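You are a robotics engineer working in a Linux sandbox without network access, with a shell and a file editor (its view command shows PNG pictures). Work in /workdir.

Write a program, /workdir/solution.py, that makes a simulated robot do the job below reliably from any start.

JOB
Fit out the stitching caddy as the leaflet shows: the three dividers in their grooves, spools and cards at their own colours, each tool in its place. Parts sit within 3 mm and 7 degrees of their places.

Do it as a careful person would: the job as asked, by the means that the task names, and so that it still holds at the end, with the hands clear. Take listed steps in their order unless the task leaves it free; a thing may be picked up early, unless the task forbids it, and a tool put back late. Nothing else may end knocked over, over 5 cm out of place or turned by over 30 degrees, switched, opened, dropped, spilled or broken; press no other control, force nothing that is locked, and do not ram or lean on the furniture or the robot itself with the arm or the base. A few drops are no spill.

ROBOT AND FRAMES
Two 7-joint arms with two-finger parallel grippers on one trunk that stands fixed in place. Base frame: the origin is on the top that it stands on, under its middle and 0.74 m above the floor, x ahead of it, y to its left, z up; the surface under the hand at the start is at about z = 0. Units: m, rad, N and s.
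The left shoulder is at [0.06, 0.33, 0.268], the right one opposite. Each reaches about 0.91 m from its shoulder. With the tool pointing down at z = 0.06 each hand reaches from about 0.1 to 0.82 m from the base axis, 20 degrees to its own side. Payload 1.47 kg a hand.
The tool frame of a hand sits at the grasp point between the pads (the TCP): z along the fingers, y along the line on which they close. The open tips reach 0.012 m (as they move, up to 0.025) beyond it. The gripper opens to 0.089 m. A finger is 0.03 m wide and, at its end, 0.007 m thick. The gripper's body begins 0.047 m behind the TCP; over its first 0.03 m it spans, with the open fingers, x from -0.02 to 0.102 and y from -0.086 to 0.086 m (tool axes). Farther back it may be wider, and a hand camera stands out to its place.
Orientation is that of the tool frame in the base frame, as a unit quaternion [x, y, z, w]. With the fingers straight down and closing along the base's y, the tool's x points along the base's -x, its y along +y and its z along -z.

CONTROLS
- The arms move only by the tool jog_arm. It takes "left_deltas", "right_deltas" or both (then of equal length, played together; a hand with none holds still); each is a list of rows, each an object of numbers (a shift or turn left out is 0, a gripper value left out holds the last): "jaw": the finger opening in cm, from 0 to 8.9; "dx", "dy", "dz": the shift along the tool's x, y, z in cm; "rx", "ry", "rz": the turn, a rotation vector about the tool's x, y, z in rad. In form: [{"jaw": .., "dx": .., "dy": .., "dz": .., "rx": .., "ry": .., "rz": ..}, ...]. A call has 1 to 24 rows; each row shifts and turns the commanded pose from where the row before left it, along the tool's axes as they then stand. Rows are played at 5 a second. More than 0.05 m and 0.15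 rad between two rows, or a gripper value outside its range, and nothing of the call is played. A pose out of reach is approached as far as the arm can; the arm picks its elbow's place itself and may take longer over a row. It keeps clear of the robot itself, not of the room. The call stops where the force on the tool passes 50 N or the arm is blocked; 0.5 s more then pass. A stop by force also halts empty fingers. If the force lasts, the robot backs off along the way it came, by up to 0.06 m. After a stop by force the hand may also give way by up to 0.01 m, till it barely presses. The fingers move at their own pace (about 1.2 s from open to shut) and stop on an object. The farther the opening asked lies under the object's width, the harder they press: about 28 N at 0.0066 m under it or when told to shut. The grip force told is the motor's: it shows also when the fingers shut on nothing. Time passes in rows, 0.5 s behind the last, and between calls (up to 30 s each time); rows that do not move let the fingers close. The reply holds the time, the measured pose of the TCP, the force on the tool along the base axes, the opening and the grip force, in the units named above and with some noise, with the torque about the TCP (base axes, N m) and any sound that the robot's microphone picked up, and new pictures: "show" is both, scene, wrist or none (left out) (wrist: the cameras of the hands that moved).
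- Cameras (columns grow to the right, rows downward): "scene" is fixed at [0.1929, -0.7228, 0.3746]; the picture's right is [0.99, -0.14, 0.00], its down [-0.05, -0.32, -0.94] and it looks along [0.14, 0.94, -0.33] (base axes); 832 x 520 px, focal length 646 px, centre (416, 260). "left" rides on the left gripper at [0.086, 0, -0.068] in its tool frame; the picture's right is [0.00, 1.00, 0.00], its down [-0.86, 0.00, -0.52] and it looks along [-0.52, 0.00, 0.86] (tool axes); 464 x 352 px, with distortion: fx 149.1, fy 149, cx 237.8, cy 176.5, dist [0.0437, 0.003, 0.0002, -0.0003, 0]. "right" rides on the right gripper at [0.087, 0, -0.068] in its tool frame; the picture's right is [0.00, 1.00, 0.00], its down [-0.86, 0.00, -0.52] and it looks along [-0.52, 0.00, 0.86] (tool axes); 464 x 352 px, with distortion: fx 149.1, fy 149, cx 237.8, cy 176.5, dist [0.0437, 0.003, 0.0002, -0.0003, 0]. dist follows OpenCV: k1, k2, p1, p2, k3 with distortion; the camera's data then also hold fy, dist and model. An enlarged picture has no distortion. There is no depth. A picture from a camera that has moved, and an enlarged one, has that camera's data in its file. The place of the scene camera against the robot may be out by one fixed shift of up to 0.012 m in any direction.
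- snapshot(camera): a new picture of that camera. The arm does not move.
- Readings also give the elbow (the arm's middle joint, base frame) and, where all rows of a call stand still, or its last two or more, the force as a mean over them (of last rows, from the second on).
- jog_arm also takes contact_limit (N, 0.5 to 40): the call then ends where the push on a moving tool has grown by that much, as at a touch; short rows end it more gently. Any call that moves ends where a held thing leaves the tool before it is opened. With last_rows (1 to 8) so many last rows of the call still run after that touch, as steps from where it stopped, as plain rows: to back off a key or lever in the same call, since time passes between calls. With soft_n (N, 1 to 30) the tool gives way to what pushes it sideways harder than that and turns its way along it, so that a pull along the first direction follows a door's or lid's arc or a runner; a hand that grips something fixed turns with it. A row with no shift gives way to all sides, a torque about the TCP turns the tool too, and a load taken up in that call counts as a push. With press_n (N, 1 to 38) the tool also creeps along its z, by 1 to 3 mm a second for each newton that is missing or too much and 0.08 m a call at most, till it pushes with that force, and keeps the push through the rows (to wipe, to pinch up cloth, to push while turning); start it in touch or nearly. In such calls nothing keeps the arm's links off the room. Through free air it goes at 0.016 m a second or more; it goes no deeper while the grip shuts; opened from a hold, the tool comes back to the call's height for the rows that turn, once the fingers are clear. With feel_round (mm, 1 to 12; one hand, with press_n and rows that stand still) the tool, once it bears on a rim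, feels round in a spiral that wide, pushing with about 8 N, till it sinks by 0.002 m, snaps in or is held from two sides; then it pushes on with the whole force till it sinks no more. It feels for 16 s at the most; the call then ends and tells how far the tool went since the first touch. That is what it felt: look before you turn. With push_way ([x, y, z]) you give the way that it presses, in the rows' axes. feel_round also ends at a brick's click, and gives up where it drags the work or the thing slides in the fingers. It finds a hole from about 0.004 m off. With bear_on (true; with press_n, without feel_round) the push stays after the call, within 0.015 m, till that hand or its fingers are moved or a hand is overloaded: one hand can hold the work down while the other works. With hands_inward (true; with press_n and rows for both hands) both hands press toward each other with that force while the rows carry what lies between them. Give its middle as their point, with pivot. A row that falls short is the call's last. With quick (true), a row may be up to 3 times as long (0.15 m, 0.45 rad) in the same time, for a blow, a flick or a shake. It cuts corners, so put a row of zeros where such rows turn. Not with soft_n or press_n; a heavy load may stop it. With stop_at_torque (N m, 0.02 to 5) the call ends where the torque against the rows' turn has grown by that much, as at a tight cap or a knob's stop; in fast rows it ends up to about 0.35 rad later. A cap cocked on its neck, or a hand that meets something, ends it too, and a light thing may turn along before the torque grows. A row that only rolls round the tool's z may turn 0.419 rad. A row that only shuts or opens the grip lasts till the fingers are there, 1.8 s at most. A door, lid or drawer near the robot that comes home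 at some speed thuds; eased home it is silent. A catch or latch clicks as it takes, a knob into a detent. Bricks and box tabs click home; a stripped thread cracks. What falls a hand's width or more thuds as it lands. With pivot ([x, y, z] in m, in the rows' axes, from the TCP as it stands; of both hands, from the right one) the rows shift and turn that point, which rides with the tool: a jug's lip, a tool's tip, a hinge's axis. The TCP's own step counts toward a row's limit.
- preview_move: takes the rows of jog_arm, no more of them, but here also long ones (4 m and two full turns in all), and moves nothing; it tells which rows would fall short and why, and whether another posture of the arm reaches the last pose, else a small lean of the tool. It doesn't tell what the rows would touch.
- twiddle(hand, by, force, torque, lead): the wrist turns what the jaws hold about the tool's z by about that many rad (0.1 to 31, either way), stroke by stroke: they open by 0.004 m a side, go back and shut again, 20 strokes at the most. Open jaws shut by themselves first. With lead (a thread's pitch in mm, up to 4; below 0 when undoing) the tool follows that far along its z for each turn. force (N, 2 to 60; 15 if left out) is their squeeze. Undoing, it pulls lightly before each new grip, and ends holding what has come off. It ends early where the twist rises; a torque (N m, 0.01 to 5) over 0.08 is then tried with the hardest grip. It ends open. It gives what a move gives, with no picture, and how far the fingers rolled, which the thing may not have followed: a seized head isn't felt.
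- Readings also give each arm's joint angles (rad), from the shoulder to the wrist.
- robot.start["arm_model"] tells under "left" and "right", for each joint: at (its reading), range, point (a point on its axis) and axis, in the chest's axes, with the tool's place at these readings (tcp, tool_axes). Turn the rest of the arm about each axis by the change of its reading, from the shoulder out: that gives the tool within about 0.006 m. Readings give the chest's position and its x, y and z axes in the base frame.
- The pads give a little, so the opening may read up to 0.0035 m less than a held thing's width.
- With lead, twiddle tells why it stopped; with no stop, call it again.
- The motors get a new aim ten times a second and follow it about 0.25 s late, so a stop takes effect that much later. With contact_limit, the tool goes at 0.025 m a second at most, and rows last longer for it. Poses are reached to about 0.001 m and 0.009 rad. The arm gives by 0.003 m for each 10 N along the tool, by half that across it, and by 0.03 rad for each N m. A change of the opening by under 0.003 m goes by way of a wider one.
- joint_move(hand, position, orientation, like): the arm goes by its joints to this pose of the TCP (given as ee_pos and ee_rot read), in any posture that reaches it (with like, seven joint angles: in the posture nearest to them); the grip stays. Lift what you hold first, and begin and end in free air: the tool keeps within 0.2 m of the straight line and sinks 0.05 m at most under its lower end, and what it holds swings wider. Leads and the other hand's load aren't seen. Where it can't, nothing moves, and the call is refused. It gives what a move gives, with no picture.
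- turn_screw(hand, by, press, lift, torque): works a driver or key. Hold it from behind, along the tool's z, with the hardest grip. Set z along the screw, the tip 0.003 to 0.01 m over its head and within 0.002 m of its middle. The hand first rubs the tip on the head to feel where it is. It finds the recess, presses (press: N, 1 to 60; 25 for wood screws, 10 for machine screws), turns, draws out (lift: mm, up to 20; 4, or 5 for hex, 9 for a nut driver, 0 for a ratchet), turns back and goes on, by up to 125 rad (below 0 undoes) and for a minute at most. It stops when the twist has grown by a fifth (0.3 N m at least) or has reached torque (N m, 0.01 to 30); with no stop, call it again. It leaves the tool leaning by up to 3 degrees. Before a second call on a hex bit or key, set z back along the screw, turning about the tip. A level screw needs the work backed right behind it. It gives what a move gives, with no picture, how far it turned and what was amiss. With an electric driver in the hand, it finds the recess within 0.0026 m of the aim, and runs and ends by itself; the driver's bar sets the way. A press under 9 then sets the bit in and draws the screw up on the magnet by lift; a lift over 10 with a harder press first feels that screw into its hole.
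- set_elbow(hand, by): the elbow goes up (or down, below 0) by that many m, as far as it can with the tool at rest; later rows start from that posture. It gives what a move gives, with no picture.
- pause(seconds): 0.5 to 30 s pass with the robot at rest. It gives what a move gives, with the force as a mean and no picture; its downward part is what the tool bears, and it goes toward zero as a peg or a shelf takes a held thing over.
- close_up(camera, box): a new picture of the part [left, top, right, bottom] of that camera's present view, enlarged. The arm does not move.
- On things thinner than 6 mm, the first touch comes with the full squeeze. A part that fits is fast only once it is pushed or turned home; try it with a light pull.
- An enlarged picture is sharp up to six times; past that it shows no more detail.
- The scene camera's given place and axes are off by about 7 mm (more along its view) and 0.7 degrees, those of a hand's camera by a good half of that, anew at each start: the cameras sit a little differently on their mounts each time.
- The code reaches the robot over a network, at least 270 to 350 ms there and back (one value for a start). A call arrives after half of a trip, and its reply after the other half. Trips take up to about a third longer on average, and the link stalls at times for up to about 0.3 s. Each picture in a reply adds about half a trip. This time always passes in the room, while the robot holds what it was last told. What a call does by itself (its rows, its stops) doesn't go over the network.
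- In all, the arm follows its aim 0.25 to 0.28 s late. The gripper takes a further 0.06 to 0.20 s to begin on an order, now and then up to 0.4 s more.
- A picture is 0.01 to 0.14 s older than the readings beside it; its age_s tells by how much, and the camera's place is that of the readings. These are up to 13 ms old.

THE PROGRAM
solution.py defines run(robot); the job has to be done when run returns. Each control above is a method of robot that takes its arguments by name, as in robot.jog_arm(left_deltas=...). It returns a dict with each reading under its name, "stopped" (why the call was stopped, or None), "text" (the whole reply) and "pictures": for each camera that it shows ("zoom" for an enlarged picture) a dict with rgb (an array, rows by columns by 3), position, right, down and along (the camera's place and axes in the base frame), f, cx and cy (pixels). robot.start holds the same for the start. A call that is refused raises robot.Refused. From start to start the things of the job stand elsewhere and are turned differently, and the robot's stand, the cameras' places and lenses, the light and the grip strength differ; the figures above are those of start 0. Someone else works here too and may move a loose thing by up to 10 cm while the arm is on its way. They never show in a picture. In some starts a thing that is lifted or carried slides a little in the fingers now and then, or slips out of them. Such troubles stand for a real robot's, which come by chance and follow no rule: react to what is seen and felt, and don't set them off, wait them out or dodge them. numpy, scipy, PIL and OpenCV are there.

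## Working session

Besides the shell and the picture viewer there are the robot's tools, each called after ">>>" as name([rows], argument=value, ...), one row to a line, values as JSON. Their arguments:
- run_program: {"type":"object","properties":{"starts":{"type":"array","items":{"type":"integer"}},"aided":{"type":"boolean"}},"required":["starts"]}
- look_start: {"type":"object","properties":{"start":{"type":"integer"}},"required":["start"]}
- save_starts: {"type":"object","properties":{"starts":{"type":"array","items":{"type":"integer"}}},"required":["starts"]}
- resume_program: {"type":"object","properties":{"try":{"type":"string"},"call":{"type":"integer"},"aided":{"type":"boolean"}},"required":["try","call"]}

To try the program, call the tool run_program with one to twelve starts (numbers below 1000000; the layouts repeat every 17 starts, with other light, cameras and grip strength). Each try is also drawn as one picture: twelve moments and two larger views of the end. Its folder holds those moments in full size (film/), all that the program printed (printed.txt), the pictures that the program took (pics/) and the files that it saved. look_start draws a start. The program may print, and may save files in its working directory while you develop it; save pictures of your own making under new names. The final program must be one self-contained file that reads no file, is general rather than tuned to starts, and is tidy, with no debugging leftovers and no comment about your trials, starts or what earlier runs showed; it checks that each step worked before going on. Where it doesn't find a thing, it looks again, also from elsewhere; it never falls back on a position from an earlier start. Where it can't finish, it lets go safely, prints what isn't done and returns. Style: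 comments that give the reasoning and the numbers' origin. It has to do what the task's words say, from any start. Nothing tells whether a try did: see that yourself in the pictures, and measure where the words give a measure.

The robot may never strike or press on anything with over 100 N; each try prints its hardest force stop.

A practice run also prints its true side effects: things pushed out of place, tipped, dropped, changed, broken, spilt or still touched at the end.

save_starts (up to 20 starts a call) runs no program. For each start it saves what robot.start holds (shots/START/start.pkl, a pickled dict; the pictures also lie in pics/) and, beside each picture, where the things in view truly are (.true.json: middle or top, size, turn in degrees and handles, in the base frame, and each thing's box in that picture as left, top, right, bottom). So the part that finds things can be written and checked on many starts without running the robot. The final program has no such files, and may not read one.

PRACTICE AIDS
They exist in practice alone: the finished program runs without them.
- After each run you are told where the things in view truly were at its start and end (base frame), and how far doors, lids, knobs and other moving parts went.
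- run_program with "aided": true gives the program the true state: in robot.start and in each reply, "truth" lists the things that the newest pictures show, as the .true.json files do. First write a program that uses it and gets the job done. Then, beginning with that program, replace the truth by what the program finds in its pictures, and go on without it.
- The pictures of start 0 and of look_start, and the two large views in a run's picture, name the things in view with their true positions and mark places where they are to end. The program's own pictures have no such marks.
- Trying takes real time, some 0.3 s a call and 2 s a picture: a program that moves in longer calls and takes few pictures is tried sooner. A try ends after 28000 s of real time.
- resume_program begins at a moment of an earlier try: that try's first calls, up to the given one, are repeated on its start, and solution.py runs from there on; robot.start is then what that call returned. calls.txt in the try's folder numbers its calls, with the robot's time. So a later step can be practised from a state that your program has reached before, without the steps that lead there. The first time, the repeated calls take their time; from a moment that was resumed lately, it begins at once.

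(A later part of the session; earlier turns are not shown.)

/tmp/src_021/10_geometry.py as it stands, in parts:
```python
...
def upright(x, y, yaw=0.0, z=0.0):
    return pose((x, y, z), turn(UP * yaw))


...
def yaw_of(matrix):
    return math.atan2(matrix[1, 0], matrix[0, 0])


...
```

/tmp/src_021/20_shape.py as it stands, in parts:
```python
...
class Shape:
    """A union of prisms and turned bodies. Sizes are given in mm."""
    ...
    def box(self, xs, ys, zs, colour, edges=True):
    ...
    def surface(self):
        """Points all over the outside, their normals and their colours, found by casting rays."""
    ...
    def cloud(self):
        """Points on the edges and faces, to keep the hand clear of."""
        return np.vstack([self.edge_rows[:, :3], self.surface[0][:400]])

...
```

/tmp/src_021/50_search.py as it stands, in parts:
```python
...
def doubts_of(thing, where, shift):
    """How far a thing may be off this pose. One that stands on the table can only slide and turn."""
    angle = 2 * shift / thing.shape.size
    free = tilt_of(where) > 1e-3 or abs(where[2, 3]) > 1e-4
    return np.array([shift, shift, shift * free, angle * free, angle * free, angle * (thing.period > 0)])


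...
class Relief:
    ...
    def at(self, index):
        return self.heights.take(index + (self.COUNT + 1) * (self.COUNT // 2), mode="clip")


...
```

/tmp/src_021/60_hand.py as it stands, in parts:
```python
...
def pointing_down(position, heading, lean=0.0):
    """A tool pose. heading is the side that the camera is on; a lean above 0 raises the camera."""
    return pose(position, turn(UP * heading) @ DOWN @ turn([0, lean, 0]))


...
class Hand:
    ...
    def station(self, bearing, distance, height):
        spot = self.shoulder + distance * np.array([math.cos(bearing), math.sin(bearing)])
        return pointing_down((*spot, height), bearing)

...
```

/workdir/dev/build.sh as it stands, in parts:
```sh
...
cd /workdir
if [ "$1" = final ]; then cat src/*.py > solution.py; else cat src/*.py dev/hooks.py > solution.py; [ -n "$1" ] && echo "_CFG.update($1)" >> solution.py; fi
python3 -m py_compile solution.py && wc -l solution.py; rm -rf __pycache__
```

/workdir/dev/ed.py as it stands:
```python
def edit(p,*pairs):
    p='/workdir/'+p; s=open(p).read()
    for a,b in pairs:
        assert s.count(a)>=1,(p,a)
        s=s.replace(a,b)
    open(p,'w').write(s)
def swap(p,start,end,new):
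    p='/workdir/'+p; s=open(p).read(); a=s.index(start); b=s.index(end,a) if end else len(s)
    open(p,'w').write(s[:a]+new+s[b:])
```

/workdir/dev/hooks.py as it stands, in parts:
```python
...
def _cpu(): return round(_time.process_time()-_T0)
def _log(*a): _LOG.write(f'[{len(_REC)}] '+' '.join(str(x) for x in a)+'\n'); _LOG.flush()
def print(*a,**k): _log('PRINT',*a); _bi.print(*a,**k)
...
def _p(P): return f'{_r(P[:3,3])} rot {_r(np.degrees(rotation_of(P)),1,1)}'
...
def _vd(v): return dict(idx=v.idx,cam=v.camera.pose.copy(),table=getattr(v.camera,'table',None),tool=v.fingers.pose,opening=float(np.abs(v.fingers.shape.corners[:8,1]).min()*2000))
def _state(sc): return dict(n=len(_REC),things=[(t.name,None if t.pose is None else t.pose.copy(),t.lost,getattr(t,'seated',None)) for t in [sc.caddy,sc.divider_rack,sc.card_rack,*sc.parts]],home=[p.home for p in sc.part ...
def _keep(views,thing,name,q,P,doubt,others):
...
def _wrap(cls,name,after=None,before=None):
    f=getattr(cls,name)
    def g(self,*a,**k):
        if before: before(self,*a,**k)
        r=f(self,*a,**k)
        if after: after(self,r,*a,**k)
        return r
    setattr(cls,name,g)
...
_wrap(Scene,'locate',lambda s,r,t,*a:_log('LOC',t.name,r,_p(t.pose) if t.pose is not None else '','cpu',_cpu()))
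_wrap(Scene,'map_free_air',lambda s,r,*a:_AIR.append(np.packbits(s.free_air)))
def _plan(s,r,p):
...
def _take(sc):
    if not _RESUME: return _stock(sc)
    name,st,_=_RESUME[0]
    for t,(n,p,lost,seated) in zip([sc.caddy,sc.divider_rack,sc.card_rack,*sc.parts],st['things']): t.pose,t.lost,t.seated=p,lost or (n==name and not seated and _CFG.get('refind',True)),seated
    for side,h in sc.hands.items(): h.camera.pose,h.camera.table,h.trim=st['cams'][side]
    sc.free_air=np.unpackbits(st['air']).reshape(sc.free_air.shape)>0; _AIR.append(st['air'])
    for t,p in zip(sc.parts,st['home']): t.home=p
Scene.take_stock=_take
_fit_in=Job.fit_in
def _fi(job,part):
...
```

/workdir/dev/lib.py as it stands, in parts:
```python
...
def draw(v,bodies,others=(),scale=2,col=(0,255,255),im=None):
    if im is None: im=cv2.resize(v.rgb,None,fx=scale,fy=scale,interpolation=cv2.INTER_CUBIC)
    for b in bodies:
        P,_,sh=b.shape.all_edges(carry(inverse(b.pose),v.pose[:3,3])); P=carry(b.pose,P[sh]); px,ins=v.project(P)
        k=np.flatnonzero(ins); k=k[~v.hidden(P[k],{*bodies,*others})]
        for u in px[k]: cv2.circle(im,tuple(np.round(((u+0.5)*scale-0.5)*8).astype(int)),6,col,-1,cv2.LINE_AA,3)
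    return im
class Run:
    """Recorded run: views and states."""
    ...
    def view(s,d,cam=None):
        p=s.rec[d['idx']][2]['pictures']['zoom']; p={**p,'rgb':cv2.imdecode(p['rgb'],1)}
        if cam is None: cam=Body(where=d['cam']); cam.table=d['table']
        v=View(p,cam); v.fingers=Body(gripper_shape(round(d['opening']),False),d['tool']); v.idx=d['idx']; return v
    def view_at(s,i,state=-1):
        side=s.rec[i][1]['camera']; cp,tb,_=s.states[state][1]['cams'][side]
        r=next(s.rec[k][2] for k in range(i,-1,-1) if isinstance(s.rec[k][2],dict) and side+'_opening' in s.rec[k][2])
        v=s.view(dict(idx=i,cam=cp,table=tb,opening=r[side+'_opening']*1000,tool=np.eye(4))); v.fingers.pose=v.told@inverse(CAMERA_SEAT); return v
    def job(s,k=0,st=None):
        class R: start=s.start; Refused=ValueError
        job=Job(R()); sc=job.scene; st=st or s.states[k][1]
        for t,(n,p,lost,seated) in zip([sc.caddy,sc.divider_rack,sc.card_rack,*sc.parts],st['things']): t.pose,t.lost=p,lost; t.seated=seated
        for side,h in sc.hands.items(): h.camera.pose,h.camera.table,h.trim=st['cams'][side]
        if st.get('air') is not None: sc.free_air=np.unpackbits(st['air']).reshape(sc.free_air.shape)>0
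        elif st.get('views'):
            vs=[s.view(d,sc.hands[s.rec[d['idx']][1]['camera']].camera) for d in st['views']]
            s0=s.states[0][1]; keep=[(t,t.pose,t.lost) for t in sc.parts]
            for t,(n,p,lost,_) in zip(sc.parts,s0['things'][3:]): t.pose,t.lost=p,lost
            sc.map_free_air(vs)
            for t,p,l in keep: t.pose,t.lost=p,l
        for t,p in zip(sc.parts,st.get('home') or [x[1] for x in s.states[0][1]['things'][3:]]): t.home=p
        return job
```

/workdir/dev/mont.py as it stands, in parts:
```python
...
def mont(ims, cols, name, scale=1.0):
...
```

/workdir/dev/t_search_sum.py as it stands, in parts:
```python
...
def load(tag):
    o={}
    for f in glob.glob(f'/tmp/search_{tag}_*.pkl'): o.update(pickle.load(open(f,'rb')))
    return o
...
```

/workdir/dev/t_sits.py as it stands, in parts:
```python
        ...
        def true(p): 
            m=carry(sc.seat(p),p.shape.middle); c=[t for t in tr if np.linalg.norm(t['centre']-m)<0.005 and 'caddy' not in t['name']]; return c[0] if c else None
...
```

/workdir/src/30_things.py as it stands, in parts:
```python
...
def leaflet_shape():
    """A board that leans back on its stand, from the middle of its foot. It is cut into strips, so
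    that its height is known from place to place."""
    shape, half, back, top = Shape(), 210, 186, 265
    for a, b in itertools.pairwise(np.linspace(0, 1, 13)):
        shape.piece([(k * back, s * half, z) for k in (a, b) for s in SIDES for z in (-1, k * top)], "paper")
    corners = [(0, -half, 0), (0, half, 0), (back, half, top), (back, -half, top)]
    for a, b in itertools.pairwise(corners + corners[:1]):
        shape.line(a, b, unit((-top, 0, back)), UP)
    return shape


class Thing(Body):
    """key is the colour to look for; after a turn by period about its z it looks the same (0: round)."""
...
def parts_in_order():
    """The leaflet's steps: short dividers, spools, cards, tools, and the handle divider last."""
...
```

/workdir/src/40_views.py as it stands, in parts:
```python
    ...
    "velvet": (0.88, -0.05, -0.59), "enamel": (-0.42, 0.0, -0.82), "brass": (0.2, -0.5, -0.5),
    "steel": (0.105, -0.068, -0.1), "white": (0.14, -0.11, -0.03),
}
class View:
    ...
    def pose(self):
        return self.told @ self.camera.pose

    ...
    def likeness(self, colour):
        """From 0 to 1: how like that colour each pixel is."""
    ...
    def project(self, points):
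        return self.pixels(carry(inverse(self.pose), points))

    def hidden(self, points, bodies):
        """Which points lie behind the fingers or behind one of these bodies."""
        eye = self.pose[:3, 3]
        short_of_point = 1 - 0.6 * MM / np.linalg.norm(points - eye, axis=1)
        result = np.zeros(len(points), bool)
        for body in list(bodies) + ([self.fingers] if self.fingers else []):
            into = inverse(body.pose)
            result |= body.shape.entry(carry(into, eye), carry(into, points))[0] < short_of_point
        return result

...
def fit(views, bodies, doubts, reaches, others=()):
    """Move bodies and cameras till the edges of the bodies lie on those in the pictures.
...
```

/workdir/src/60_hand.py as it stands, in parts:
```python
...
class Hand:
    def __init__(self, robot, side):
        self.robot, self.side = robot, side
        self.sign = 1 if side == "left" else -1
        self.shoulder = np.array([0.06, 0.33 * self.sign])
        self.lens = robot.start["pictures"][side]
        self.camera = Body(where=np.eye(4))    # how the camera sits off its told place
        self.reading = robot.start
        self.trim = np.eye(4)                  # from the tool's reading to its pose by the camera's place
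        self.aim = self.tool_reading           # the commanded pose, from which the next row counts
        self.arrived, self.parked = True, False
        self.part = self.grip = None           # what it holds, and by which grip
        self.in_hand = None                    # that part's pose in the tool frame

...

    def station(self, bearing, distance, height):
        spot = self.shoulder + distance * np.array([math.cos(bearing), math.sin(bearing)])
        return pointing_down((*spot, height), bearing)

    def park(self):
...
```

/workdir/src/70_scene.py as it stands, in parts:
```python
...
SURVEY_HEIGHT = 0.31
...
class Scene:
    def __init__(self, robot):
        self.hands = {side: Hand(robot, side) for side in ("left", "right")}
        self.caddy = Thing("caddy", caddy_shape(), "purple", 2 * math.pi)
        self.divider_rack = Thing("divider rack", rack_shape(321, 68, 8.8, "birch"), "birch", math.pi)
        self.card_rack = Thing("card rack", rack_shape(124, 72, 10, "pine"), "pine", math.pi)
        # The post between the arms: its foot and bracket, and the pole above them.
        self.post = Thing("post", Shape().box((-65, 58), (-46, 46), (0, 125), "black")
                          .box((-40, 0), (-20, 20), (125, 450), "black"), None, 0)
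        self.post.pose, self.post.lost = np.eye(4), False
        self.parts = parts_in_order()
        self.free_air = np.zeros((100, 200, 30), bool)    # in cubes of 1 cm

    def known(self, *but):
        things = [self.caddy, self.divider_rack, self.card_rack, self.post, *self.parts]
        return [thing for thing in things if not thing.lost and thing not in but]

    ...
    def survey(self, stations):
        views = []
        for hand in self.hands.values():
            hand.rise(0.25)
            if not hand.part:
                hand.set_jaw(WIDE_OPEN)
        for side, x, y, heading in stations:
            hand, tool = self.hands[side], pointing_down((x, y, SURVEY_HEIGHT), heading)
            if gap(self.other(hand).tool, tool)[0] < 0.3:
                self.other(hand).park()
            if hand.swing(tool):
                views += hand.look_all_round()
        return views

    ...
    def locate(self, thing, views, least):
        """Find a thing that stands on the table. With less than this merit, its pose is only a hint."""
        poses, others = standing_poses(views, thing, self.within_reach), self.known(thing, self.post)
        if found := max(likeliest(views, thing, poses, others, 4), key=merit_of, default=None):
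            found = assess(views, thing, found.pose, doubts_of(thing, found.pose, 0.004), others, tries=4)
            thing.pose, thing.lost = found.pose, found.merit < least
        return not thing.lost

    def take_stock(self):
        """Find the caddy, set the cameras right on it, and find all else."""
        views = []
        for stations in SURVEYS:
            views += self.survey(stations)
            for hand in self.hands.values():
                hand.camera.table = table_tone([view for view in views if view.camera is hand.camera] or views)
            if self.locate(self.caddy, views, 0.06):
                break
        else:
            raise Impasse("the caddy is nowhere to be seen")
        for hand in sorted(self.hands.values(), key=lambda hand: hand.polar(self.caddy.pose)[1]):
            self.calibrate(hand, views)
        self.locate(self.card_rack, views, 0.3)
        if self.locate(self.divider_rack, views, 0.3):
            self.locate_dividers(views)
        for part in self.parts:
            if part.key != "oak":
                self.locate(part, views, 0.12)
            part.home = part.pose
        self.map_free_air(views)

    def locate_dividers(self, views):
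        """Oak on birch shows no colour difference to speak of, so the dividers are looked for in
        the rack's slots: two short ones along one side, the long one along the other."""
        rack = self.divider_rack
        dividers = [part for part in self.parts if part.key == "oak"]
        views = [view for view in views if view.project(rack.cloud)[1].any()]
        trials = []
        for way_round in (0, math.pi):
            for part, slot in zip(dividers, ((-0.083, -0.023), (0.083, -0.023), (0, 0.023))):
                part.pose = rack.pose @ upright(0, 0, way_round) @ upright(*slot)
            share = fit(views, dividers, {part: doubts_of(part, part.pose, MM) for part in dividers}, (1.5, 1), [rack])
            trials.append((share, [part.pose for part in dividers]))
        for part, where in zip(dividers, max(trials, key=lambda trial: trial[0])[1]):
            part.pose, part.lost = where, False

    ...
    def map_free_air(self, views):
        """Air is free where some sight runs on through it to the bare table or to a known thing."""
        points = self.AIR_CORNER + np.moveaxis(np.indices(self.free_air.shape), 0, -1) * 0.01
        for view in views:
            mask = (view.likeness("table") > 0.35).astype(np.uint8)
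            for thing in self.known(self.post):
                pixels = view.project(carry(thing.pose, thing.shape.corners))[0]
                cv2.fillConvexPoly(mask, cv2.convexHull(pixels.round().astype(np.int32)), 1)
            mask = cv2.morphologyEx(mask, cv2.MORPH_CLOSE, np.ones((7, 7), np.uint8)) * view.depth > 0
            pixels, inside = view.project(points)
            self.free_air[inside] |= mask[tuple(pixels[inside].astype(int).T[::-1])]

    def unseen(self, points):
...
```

View /workdir/dev/a.png

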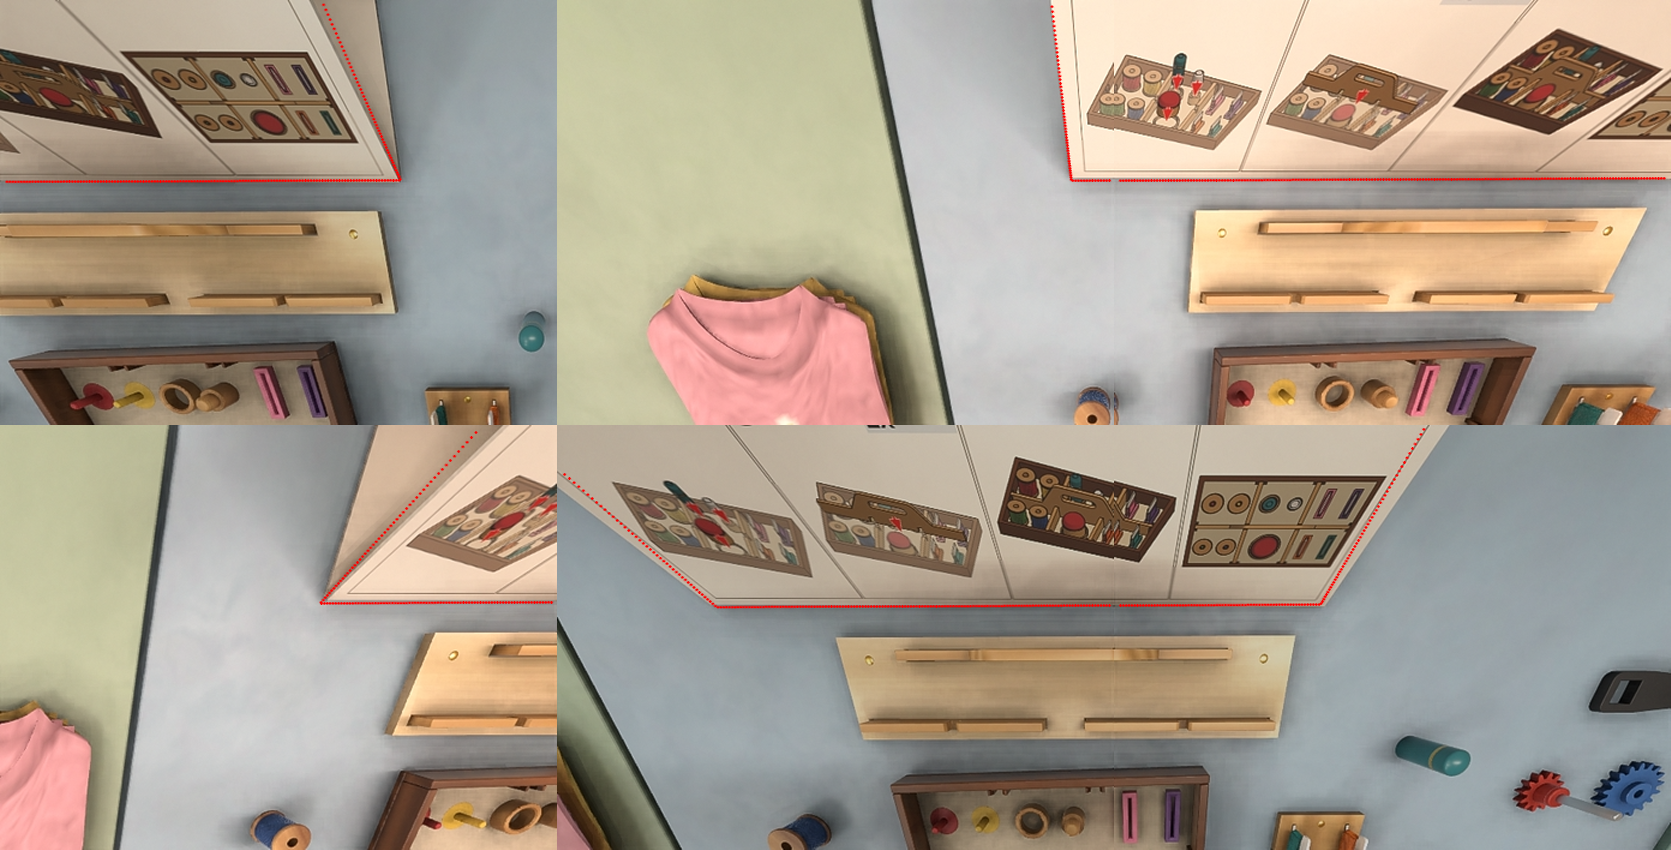

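```bash
cd /workdir; cat > /tmp/e.py <<'E'
import sys; sys.path.insert(0,'/workdir/dev')
from ed import *
edit('src/30_things.py',
('''Shape(), 210, 186, 265''','''Shape().box((0, 193), (-210, 210), (0, 1), "paper", edges=False), 210, 141, 265'''))
edit('src/40_views.py',('''"white": (0.14, -0.11, -0.03),''','''"white": (0.14, -0.11, -0.03), "paper": (0.14, -0.135, 0.08),'''))
edit('src/20_shape.py',('''        return np.vstack([self.edge_rows[:, :3], self.surface[0][:400]])''',
'''        return np.vstack([self.edge_rows[:, :3], self.surface[0][:3000 if self.size > 0.4 else 400]])'''))
edit('src/70_scene.py',
('''        self.parts = parts_in_order()
''','''        self.leaflets = []
        self.parts = parts_in_order()
'''),
('''self.post, *self.parts]''','''self.post, *self.leaflets, *self.parts]'''),
('''        self.locate(self.card_rack, views, 0.3)
''','''        self.locate_leaflets(views)
        self.locate(self.card_rack, views, 0.3)
'''),
('''    def locate_dividers(self, views):''','''    def locate_leaflets(self, views):
        """The leaflets of this job and of the next ones stand along the back and face the robot."""
        shape = leaflet_shape()
        spots = np.mgrid[0.4:0.62:0.01, -1:1:0.01].reshape(2, -1).T
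        for _ in range(2):
            leaflet = Thing("leaflet", shape, "paper", 2 * math.pi)
            found = likeliest(views, leaflet, np.array([upright(*spot) for spot in spots]), self.known(self.post), 4)
            best = max(found, key=merit_of, default=None)
            if best and best.merit > 0.2:
                leaflet.pose, leaflet.lost = best.pose, False
                self.leaflets.append(leaflet)
                spots = spots[np.abs(spots[:, 1] - best.pose[1, 3]) > shape.size]

    def locate_dividers(self, views):'''),
('''            hand, tool = self.hands[side], pointing_down((x, y, SURVEY_HEIGHT), heading)
''','''            hand = self.hands[side]
            tool = pointing_down((x, hand.sign * min(hand.sign * y, hand.farthest), SURVEY_HEIGHT), heading)
'''))
edit('src/60_hand.py',
('''        self.lens = robot.start["pictures"][side]
''','''        # The hands start over the work, and a wall may stand a metre to the side of that.
        self.farthest = 0.8 + self.sign * np.mean([robot.start[f"{name}_ee_pos"][1] for name in ("left", "right")])
        self.lens = robot.start["pictures"][side]
'''),
('''    def station(self, bearing, distance, height):
''','''    def station(self, bearing, distance, height):
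        outermost = math.asin(min((self.farthest - abs(self.shoulder[1])) / distance, 1))
        bearing = self.sign * min(self.sign * bearing, outermost)
'''))
edit('dev/hooks.py',("air=_AIR[0] if _AIR else None)","air=_AIR[0] if _AIR else None,leaflets=[l.pose for l in sc.leaflets])"),
("    for t,p in zip(sc.parts,st['home']): t.home=p\n","    for t,p in zip(sc.parts,st['home']): t.home=p\n    for p in st.get('leaflets',[]): l=Thing('leaflet',leaflet_shape(),'paper',2*math.pi); l.pose,l.lost=p,False; sc.leaflets.append(l)\n"),
("_wrap(Scene,'map_free_air'","_wrap(Scene,'locate_leaflets',lambda s,r,*a:_log('LOC leaflets',[_p(l.pose) for l in s.leaflets],'cpu',_cpu()))\n_wrap(Scene,'map_free_air'"))
edit('dev/lib.py',("        return job","        for p in st.get('leaflets',[]): l=Thing('leaflet',leaflet_shape(),'paper',2*math.pi); l.pose,l.lost=p,False; sc.leaflets.append(l)\n        return job"))
E
python3 /tmp/e.py; cat > dev/t_leaf.py <<'E'
from lib import *
ims=[]
_l=likeliest
def likeliest(*a):
    r=_l(*a); print('   ',[(round(float(m),2),round(q,2),(p[:2,3]*1000).round().tolist(),round(math.degrees(yaw_of(p)),1)) for m,q,p in sorted(r,key=merit_of,reverse=True)[:3]]); return r
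for run in sys.argv[1:]:
    R=Run(run); job=R.job(0); sc=job.scene; sc.leaflets=[]
    for p in sc.parts+[sc.card_rack,sc.divider_rack]: p.lost=True
    ks=[i for i in range(0,26) if R.rec[i][0]=='close_up'][:16]
    vs=[R.view_at(i,0) for i in ks]; t=time.time()
    T=[t for c in ('scene','left','right') for t in json.load(open(f'shots/{run.split("start")[1]}/pics/000_{c}.true.json'))['things'] if t['name']=='caddy leaflet']
    print(run,[(round(t['centre'][0]*1000-96.5),t['centre'][1],t['yaw']+90) for t in T[:1]])
    sc.locate_leaflets(vs); print('    ',len(sc.leaflets),f'{time.time()-t:.1f}s')
    ims+=[draw(v,sc.leaflets,(),0.9,(255,0,0)) for v in (vs[0],vs[1],vs[4],vs[5])]
mont(ims[:12],4,'dev/a.png',1.0)
E
python3 dev/t_leaf.py 022_start11 022_start6 022_start8 017_start0 017_start1 017_start2 018_start3 021_start4 017_start5 021_start7 017_start9 021_start10 017_start12 | cut -c1-200
```

```text
022_start11 []
     1 2.7s
022_start6 []
     0 2.3s
022_start8 [(506, 0.062, 0.0)]
     1 2.4s
017_start0 [(532, 0.011, 1.0)]
     1 2.3s
017_start1 [(512, 0.032, 3.0)]
     1 2.0s
017_start2 [(514, -0.015, 0.0)]
     1 2.2s
018_start3 [(516, 0.008, -1.0)]
     1 2.4s
021_start4 [(520, 0.082, 3.0)]
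     1 2.2s
017_start5 []
     1 2.9s
021_start7 []
     1 2.7s
017_start9 [(510, 0.034, 1.0)]
     1 1.7s
021_start10 [(506, 0.031, 2.0)]
     1 2.2s
017_start12 [(506, -0.067, -1.0)]
     1 1.9s
```

View /workdir/dev/a.png

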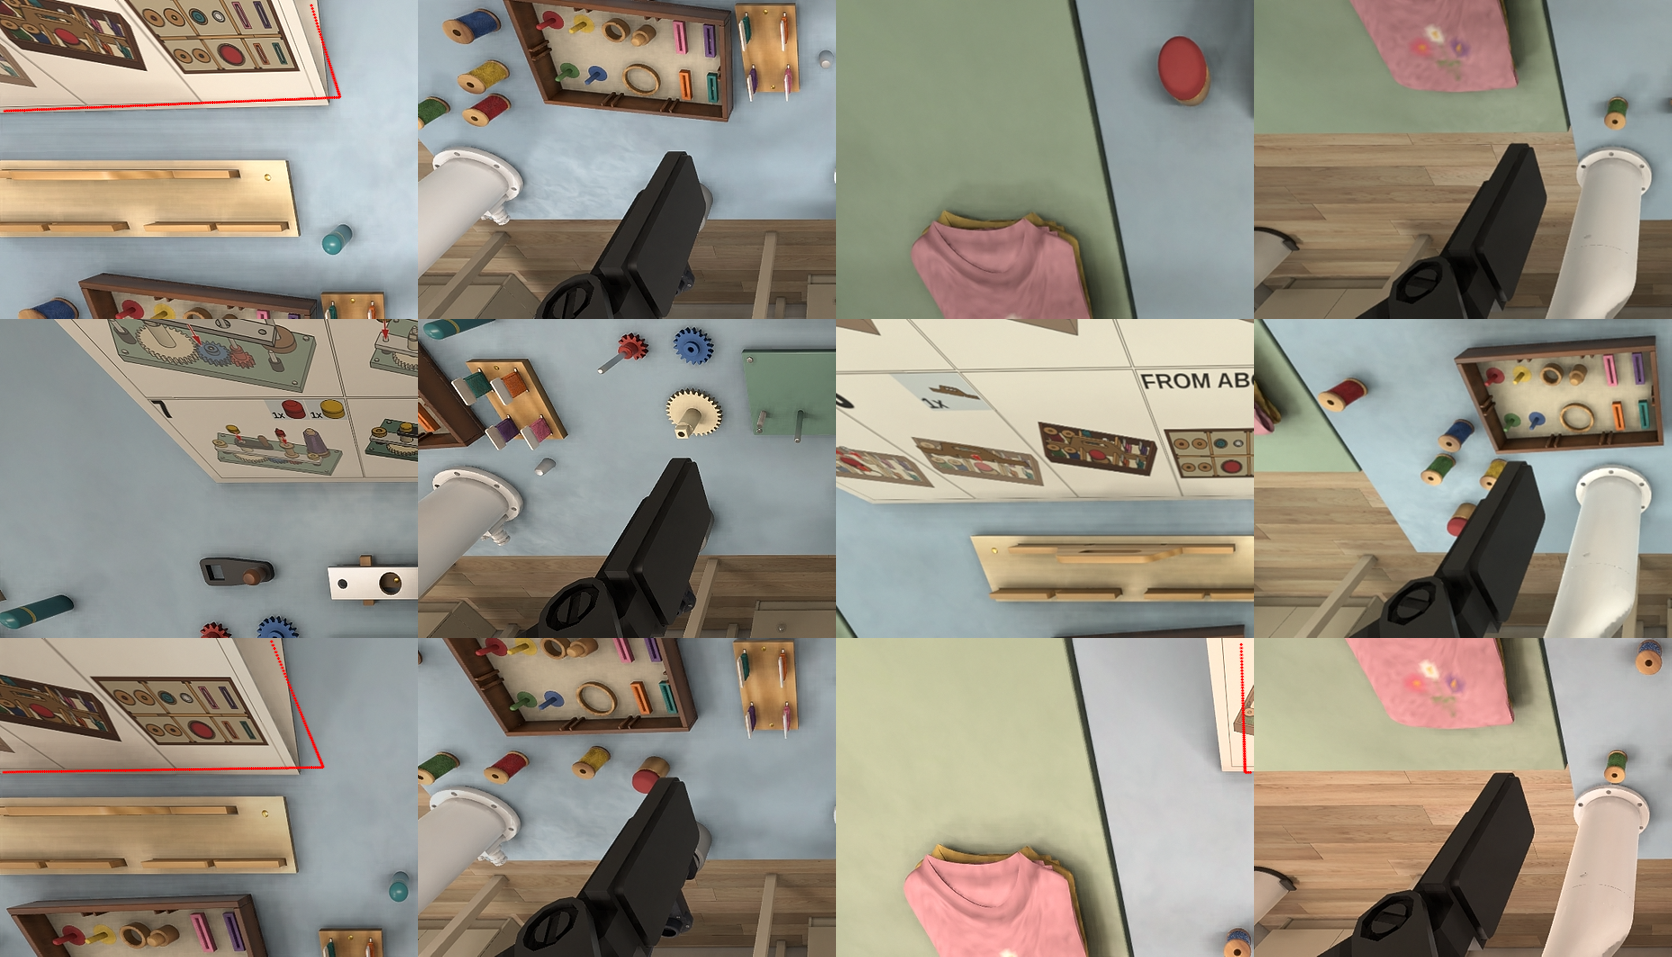

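```bash
cd /workdir; cat > /tmp/e.py <<'E'
import sys; sys.path.insert(0,'/workdir/dev')
from ed import *
swap('src/70_scene.py','    def locate_leaflets(','    def locate_dividers(','''    def locate_leaflets(self, views):
        """The leaflets of this job and of the next stand along the back and face the robot. Each
        covers an oblong that shows as paper in some picture, and as table in none."""
        grid = np.moveaxis(np.mgrid[0.38:0.68:0.005, -1:1:0.005, :1][..., 0], 0, -1)
        paper, bare = (np.max([view.at(view.likeness(colour), grid) for view in views], 0) for colour in ("paper", "table"))
        oblong = np.pad(np.ones((16, 84)), ((3, 0), (3, 3)), constant_values=-1) / (16 * 84)
        match = cv2.filter2D(paper * (1 - bare) - bare, -1, oblong, anchor=(45, 3), borderType=cv2.BORDER_CONSTANT)
        while match.max() > 0.2:
            leaflet = Thing("leaflet", leaflet_shape(), "paper", 2 * math.pi)
            leaflet.pose, leaflet.lost = pose(grid.reshape(-1, 3)[match.argmax()]), False
            match[np.abs(grid[..., 1] - leaflet.pose[1, 3]) < leaflet.shape.size] = 0
            fit(views, [leaflet], {leaflet: doubts_of(leaflet, leaflet.pose, 0.008)}, (5, 5, 4, 3, 2, 1), self.known())
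            self.leaflets.append(leaflet)

''')
edit('src/40_views.py',('''    def hidden(self, points, bodies):''','''    def at(self, values, points):
        """What a map of the picture holds where these points show; 0 outside it."""
        pixels, inside = self.project(points)
        columns, rows = np.moveaxis(pixels * inside[..., None], -1, 0).astype(int)
        return values[rows, columns] * inside

    def hidden(self, points, bodies):'''))
edit('src/70_scene.py',('''            pixels, inside = view.project(points)
            self.free_air[inside] |= mask[tuple(pixels[inside].astype(int).T[::-1])]
''','''            self.free_air |= view.at(mask, points)
'''),('''            for thing in self.known(self.post):
                pixels = view.project(carry''','''            for thing in self.known(self.post, *self.leaflets):
                pixels = view.project(carry'''))
edit('dev/t_leaf.py',("print('    ',len(sc.leaflets),","print('    ',[((l.pose[:2,3]*1000).round().tolist(),round(math.degrees(yaw_of(l.pose)),1)) for l in sc.leaflets],"))
E
python3 /tmp/e.py; python3 dev/t_leaf.py 022_start11 022_start6 022_start8 017_start0 017_start1 017_start2 018_start3 021_start4 017_start5 021_start7 017_start9 021_start10 017_start12 | paste - - | cut -c1-200
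```

```text
022_start11 []	     [([527.0, 34.0], 1.0), ([535.0, -622.0], -0.0)] 1.2s
022_start6 []	     [([467.0, 417.0], 0.5), ([483.0, -270.0], 0.1)] 1.2s
022_start8 [(506, 0.062, 0.0)]	     [([506.0, 61.0], -0.4), ([533.0, -622.0], -0.0)] 0.7s
017_start0 [(532, 0.011, 1.0)]	     [([534.0, 9.0], 1.1), ([534.0, -622.0], -0.0)] 1.1s
017_start1 [(512, 0.032, 3.0)]	     [([512.0, 28.0], 2.6), ([533.0, -616.0], 0.0)] 0.7s
017_start2 [(514, -0.015, 0.0)]	     [([515.0, -15.0], -0.3), ([534.0, -623.0], 0.0)] 0.9s
018_start3 [(516, 0.008, -1.0)]	     [([518.0, 10.0], -0.5), ([534.0, -616.0], -0.0)] 0.7s
021_start4 [(520, 0.082, 3.0)]	     [([520.0, 77.0], 2.6), ([532.0, -622.0], -0.0)] 1.0s
017_start5 []	     [([514.0, 317.0], -3.0), ([533.0, -320.0], 0.0)] 1.0s
021_start7 []	     [([524.0, 373.0], 2.4), ([534.0, -322.0], -0.0)] 1.0s
017_start9 [(510, 0.034, 1.0)]	     [([512.0, 33.0], 0.7), ([534.0, -612.0], 0.1)] 0.8s
021_start10 [(506, 0.031, 2.0)]	     [([509.0, 28.0], 1.2), ([535.0, -617.0], 0.1)] 0.8s
017_start12 [(506, -0.067, -1.0)]	     [([509.0, -67.0], 0.0), ([533.0, -622.0], 0.0)] 0.7s
```

View /workdir/dev/a.png

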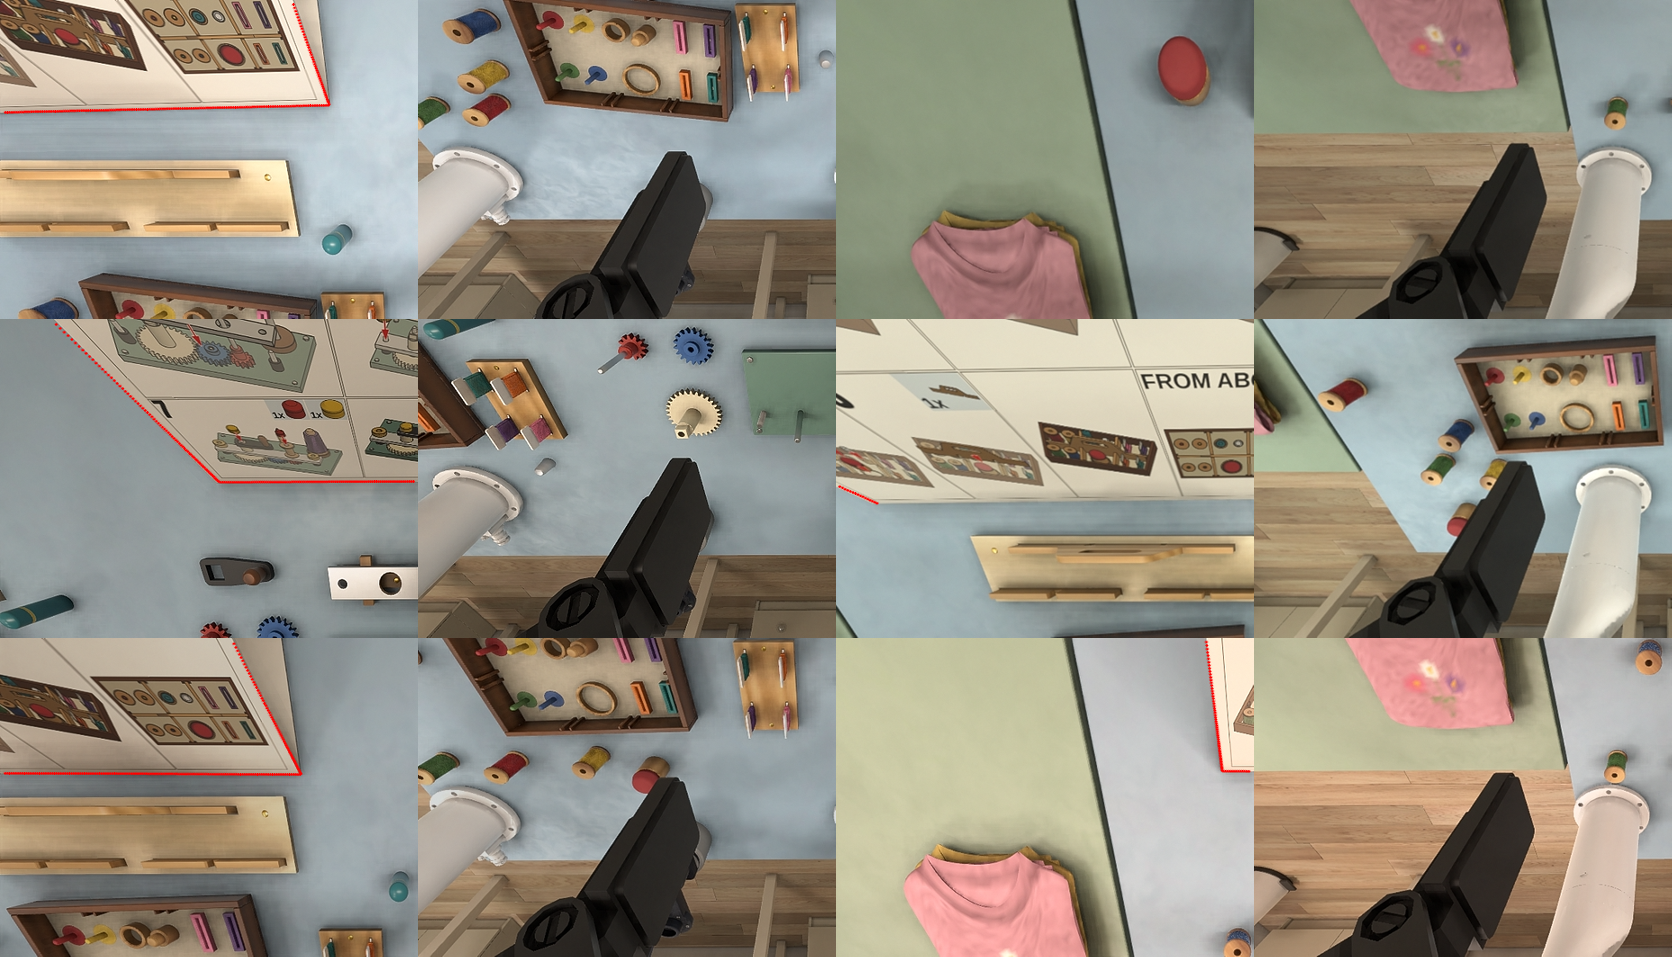

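```bash
cd /workdir; ls; ls dev; wc -l src/*.py dev/hooks.py; ls runs | tail -20
```

```text
dev
pics
runs
shots
solution.py
src
start0
S.pkl
a.png
b.png
ba1.py
base0.py
build.sh
c.png
caddy.pkl
caddy2.pkl
cal.pkl
cal1.py
cal2.py
collect.py
colours.pkl
cover.py
covpic.py
covsum.py
d.png
drop.py
ed.py
exp_entry.py
exp_lat.py
exp_near.py
fitdims.py
hooks.py
lg.sh
lib.py
m2.py
m3.py
m4.py
m5.py
m_caddy.py
m_caddy2.py
mont.py
mont0.png
mont1.png
mont2.png
mont3.png
mount0.pkl
names.py
ov.py
replay.py
res.py
solution_010.py
src_015
src_016
stat1.py
stat2.py
stat3.py
stat4.py
sumlog.py
t2.py
t3.py
t4.py
t_aim.py
t_aim2.py
t_block.py
t_cards.py
t_fall.py
t_held.py
t_lat.py
t_leaf.py
t_lean.py
t_list.py
t_loc.py
t_loc2.py
t_meet.py
t_mom.py
t_nom.py
t_opt.py
t_plan.py
t_plan2.py
t_push.py
t_resid.py
t_sc.py
t_search.py
t_search_sum.py
t_shape.py
t_sits.py
t_slide.py
t_steel.py
t_texts.py
t_thim.py
t_tmp.py
t_tr2.py
t_trim.py
t_truth.py
truth.pkl
v1.py
v2.py
    78 src/10_geometry.py
   228 src/20_shape.py
   186 src/30_things.py
    33 src/35_gripper.py
   224 src/40_views.py
   212 src/50_search.py
   250 src/60_hand.py
   367 src/70_scene.py
   112 src/75_grips.py
   465 src/80_job.py
   143 dev/hooks.py
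  2298 total
016_start12
016_start2
016_start5
016_start9
017_start0
017_start1
017_start12
017_start2
017_start5
017_start9
018_start3
018_start6
019_start3
020_start3
021_start10
021_start4
021_start7
022_start11
022_start6
022_start8
```

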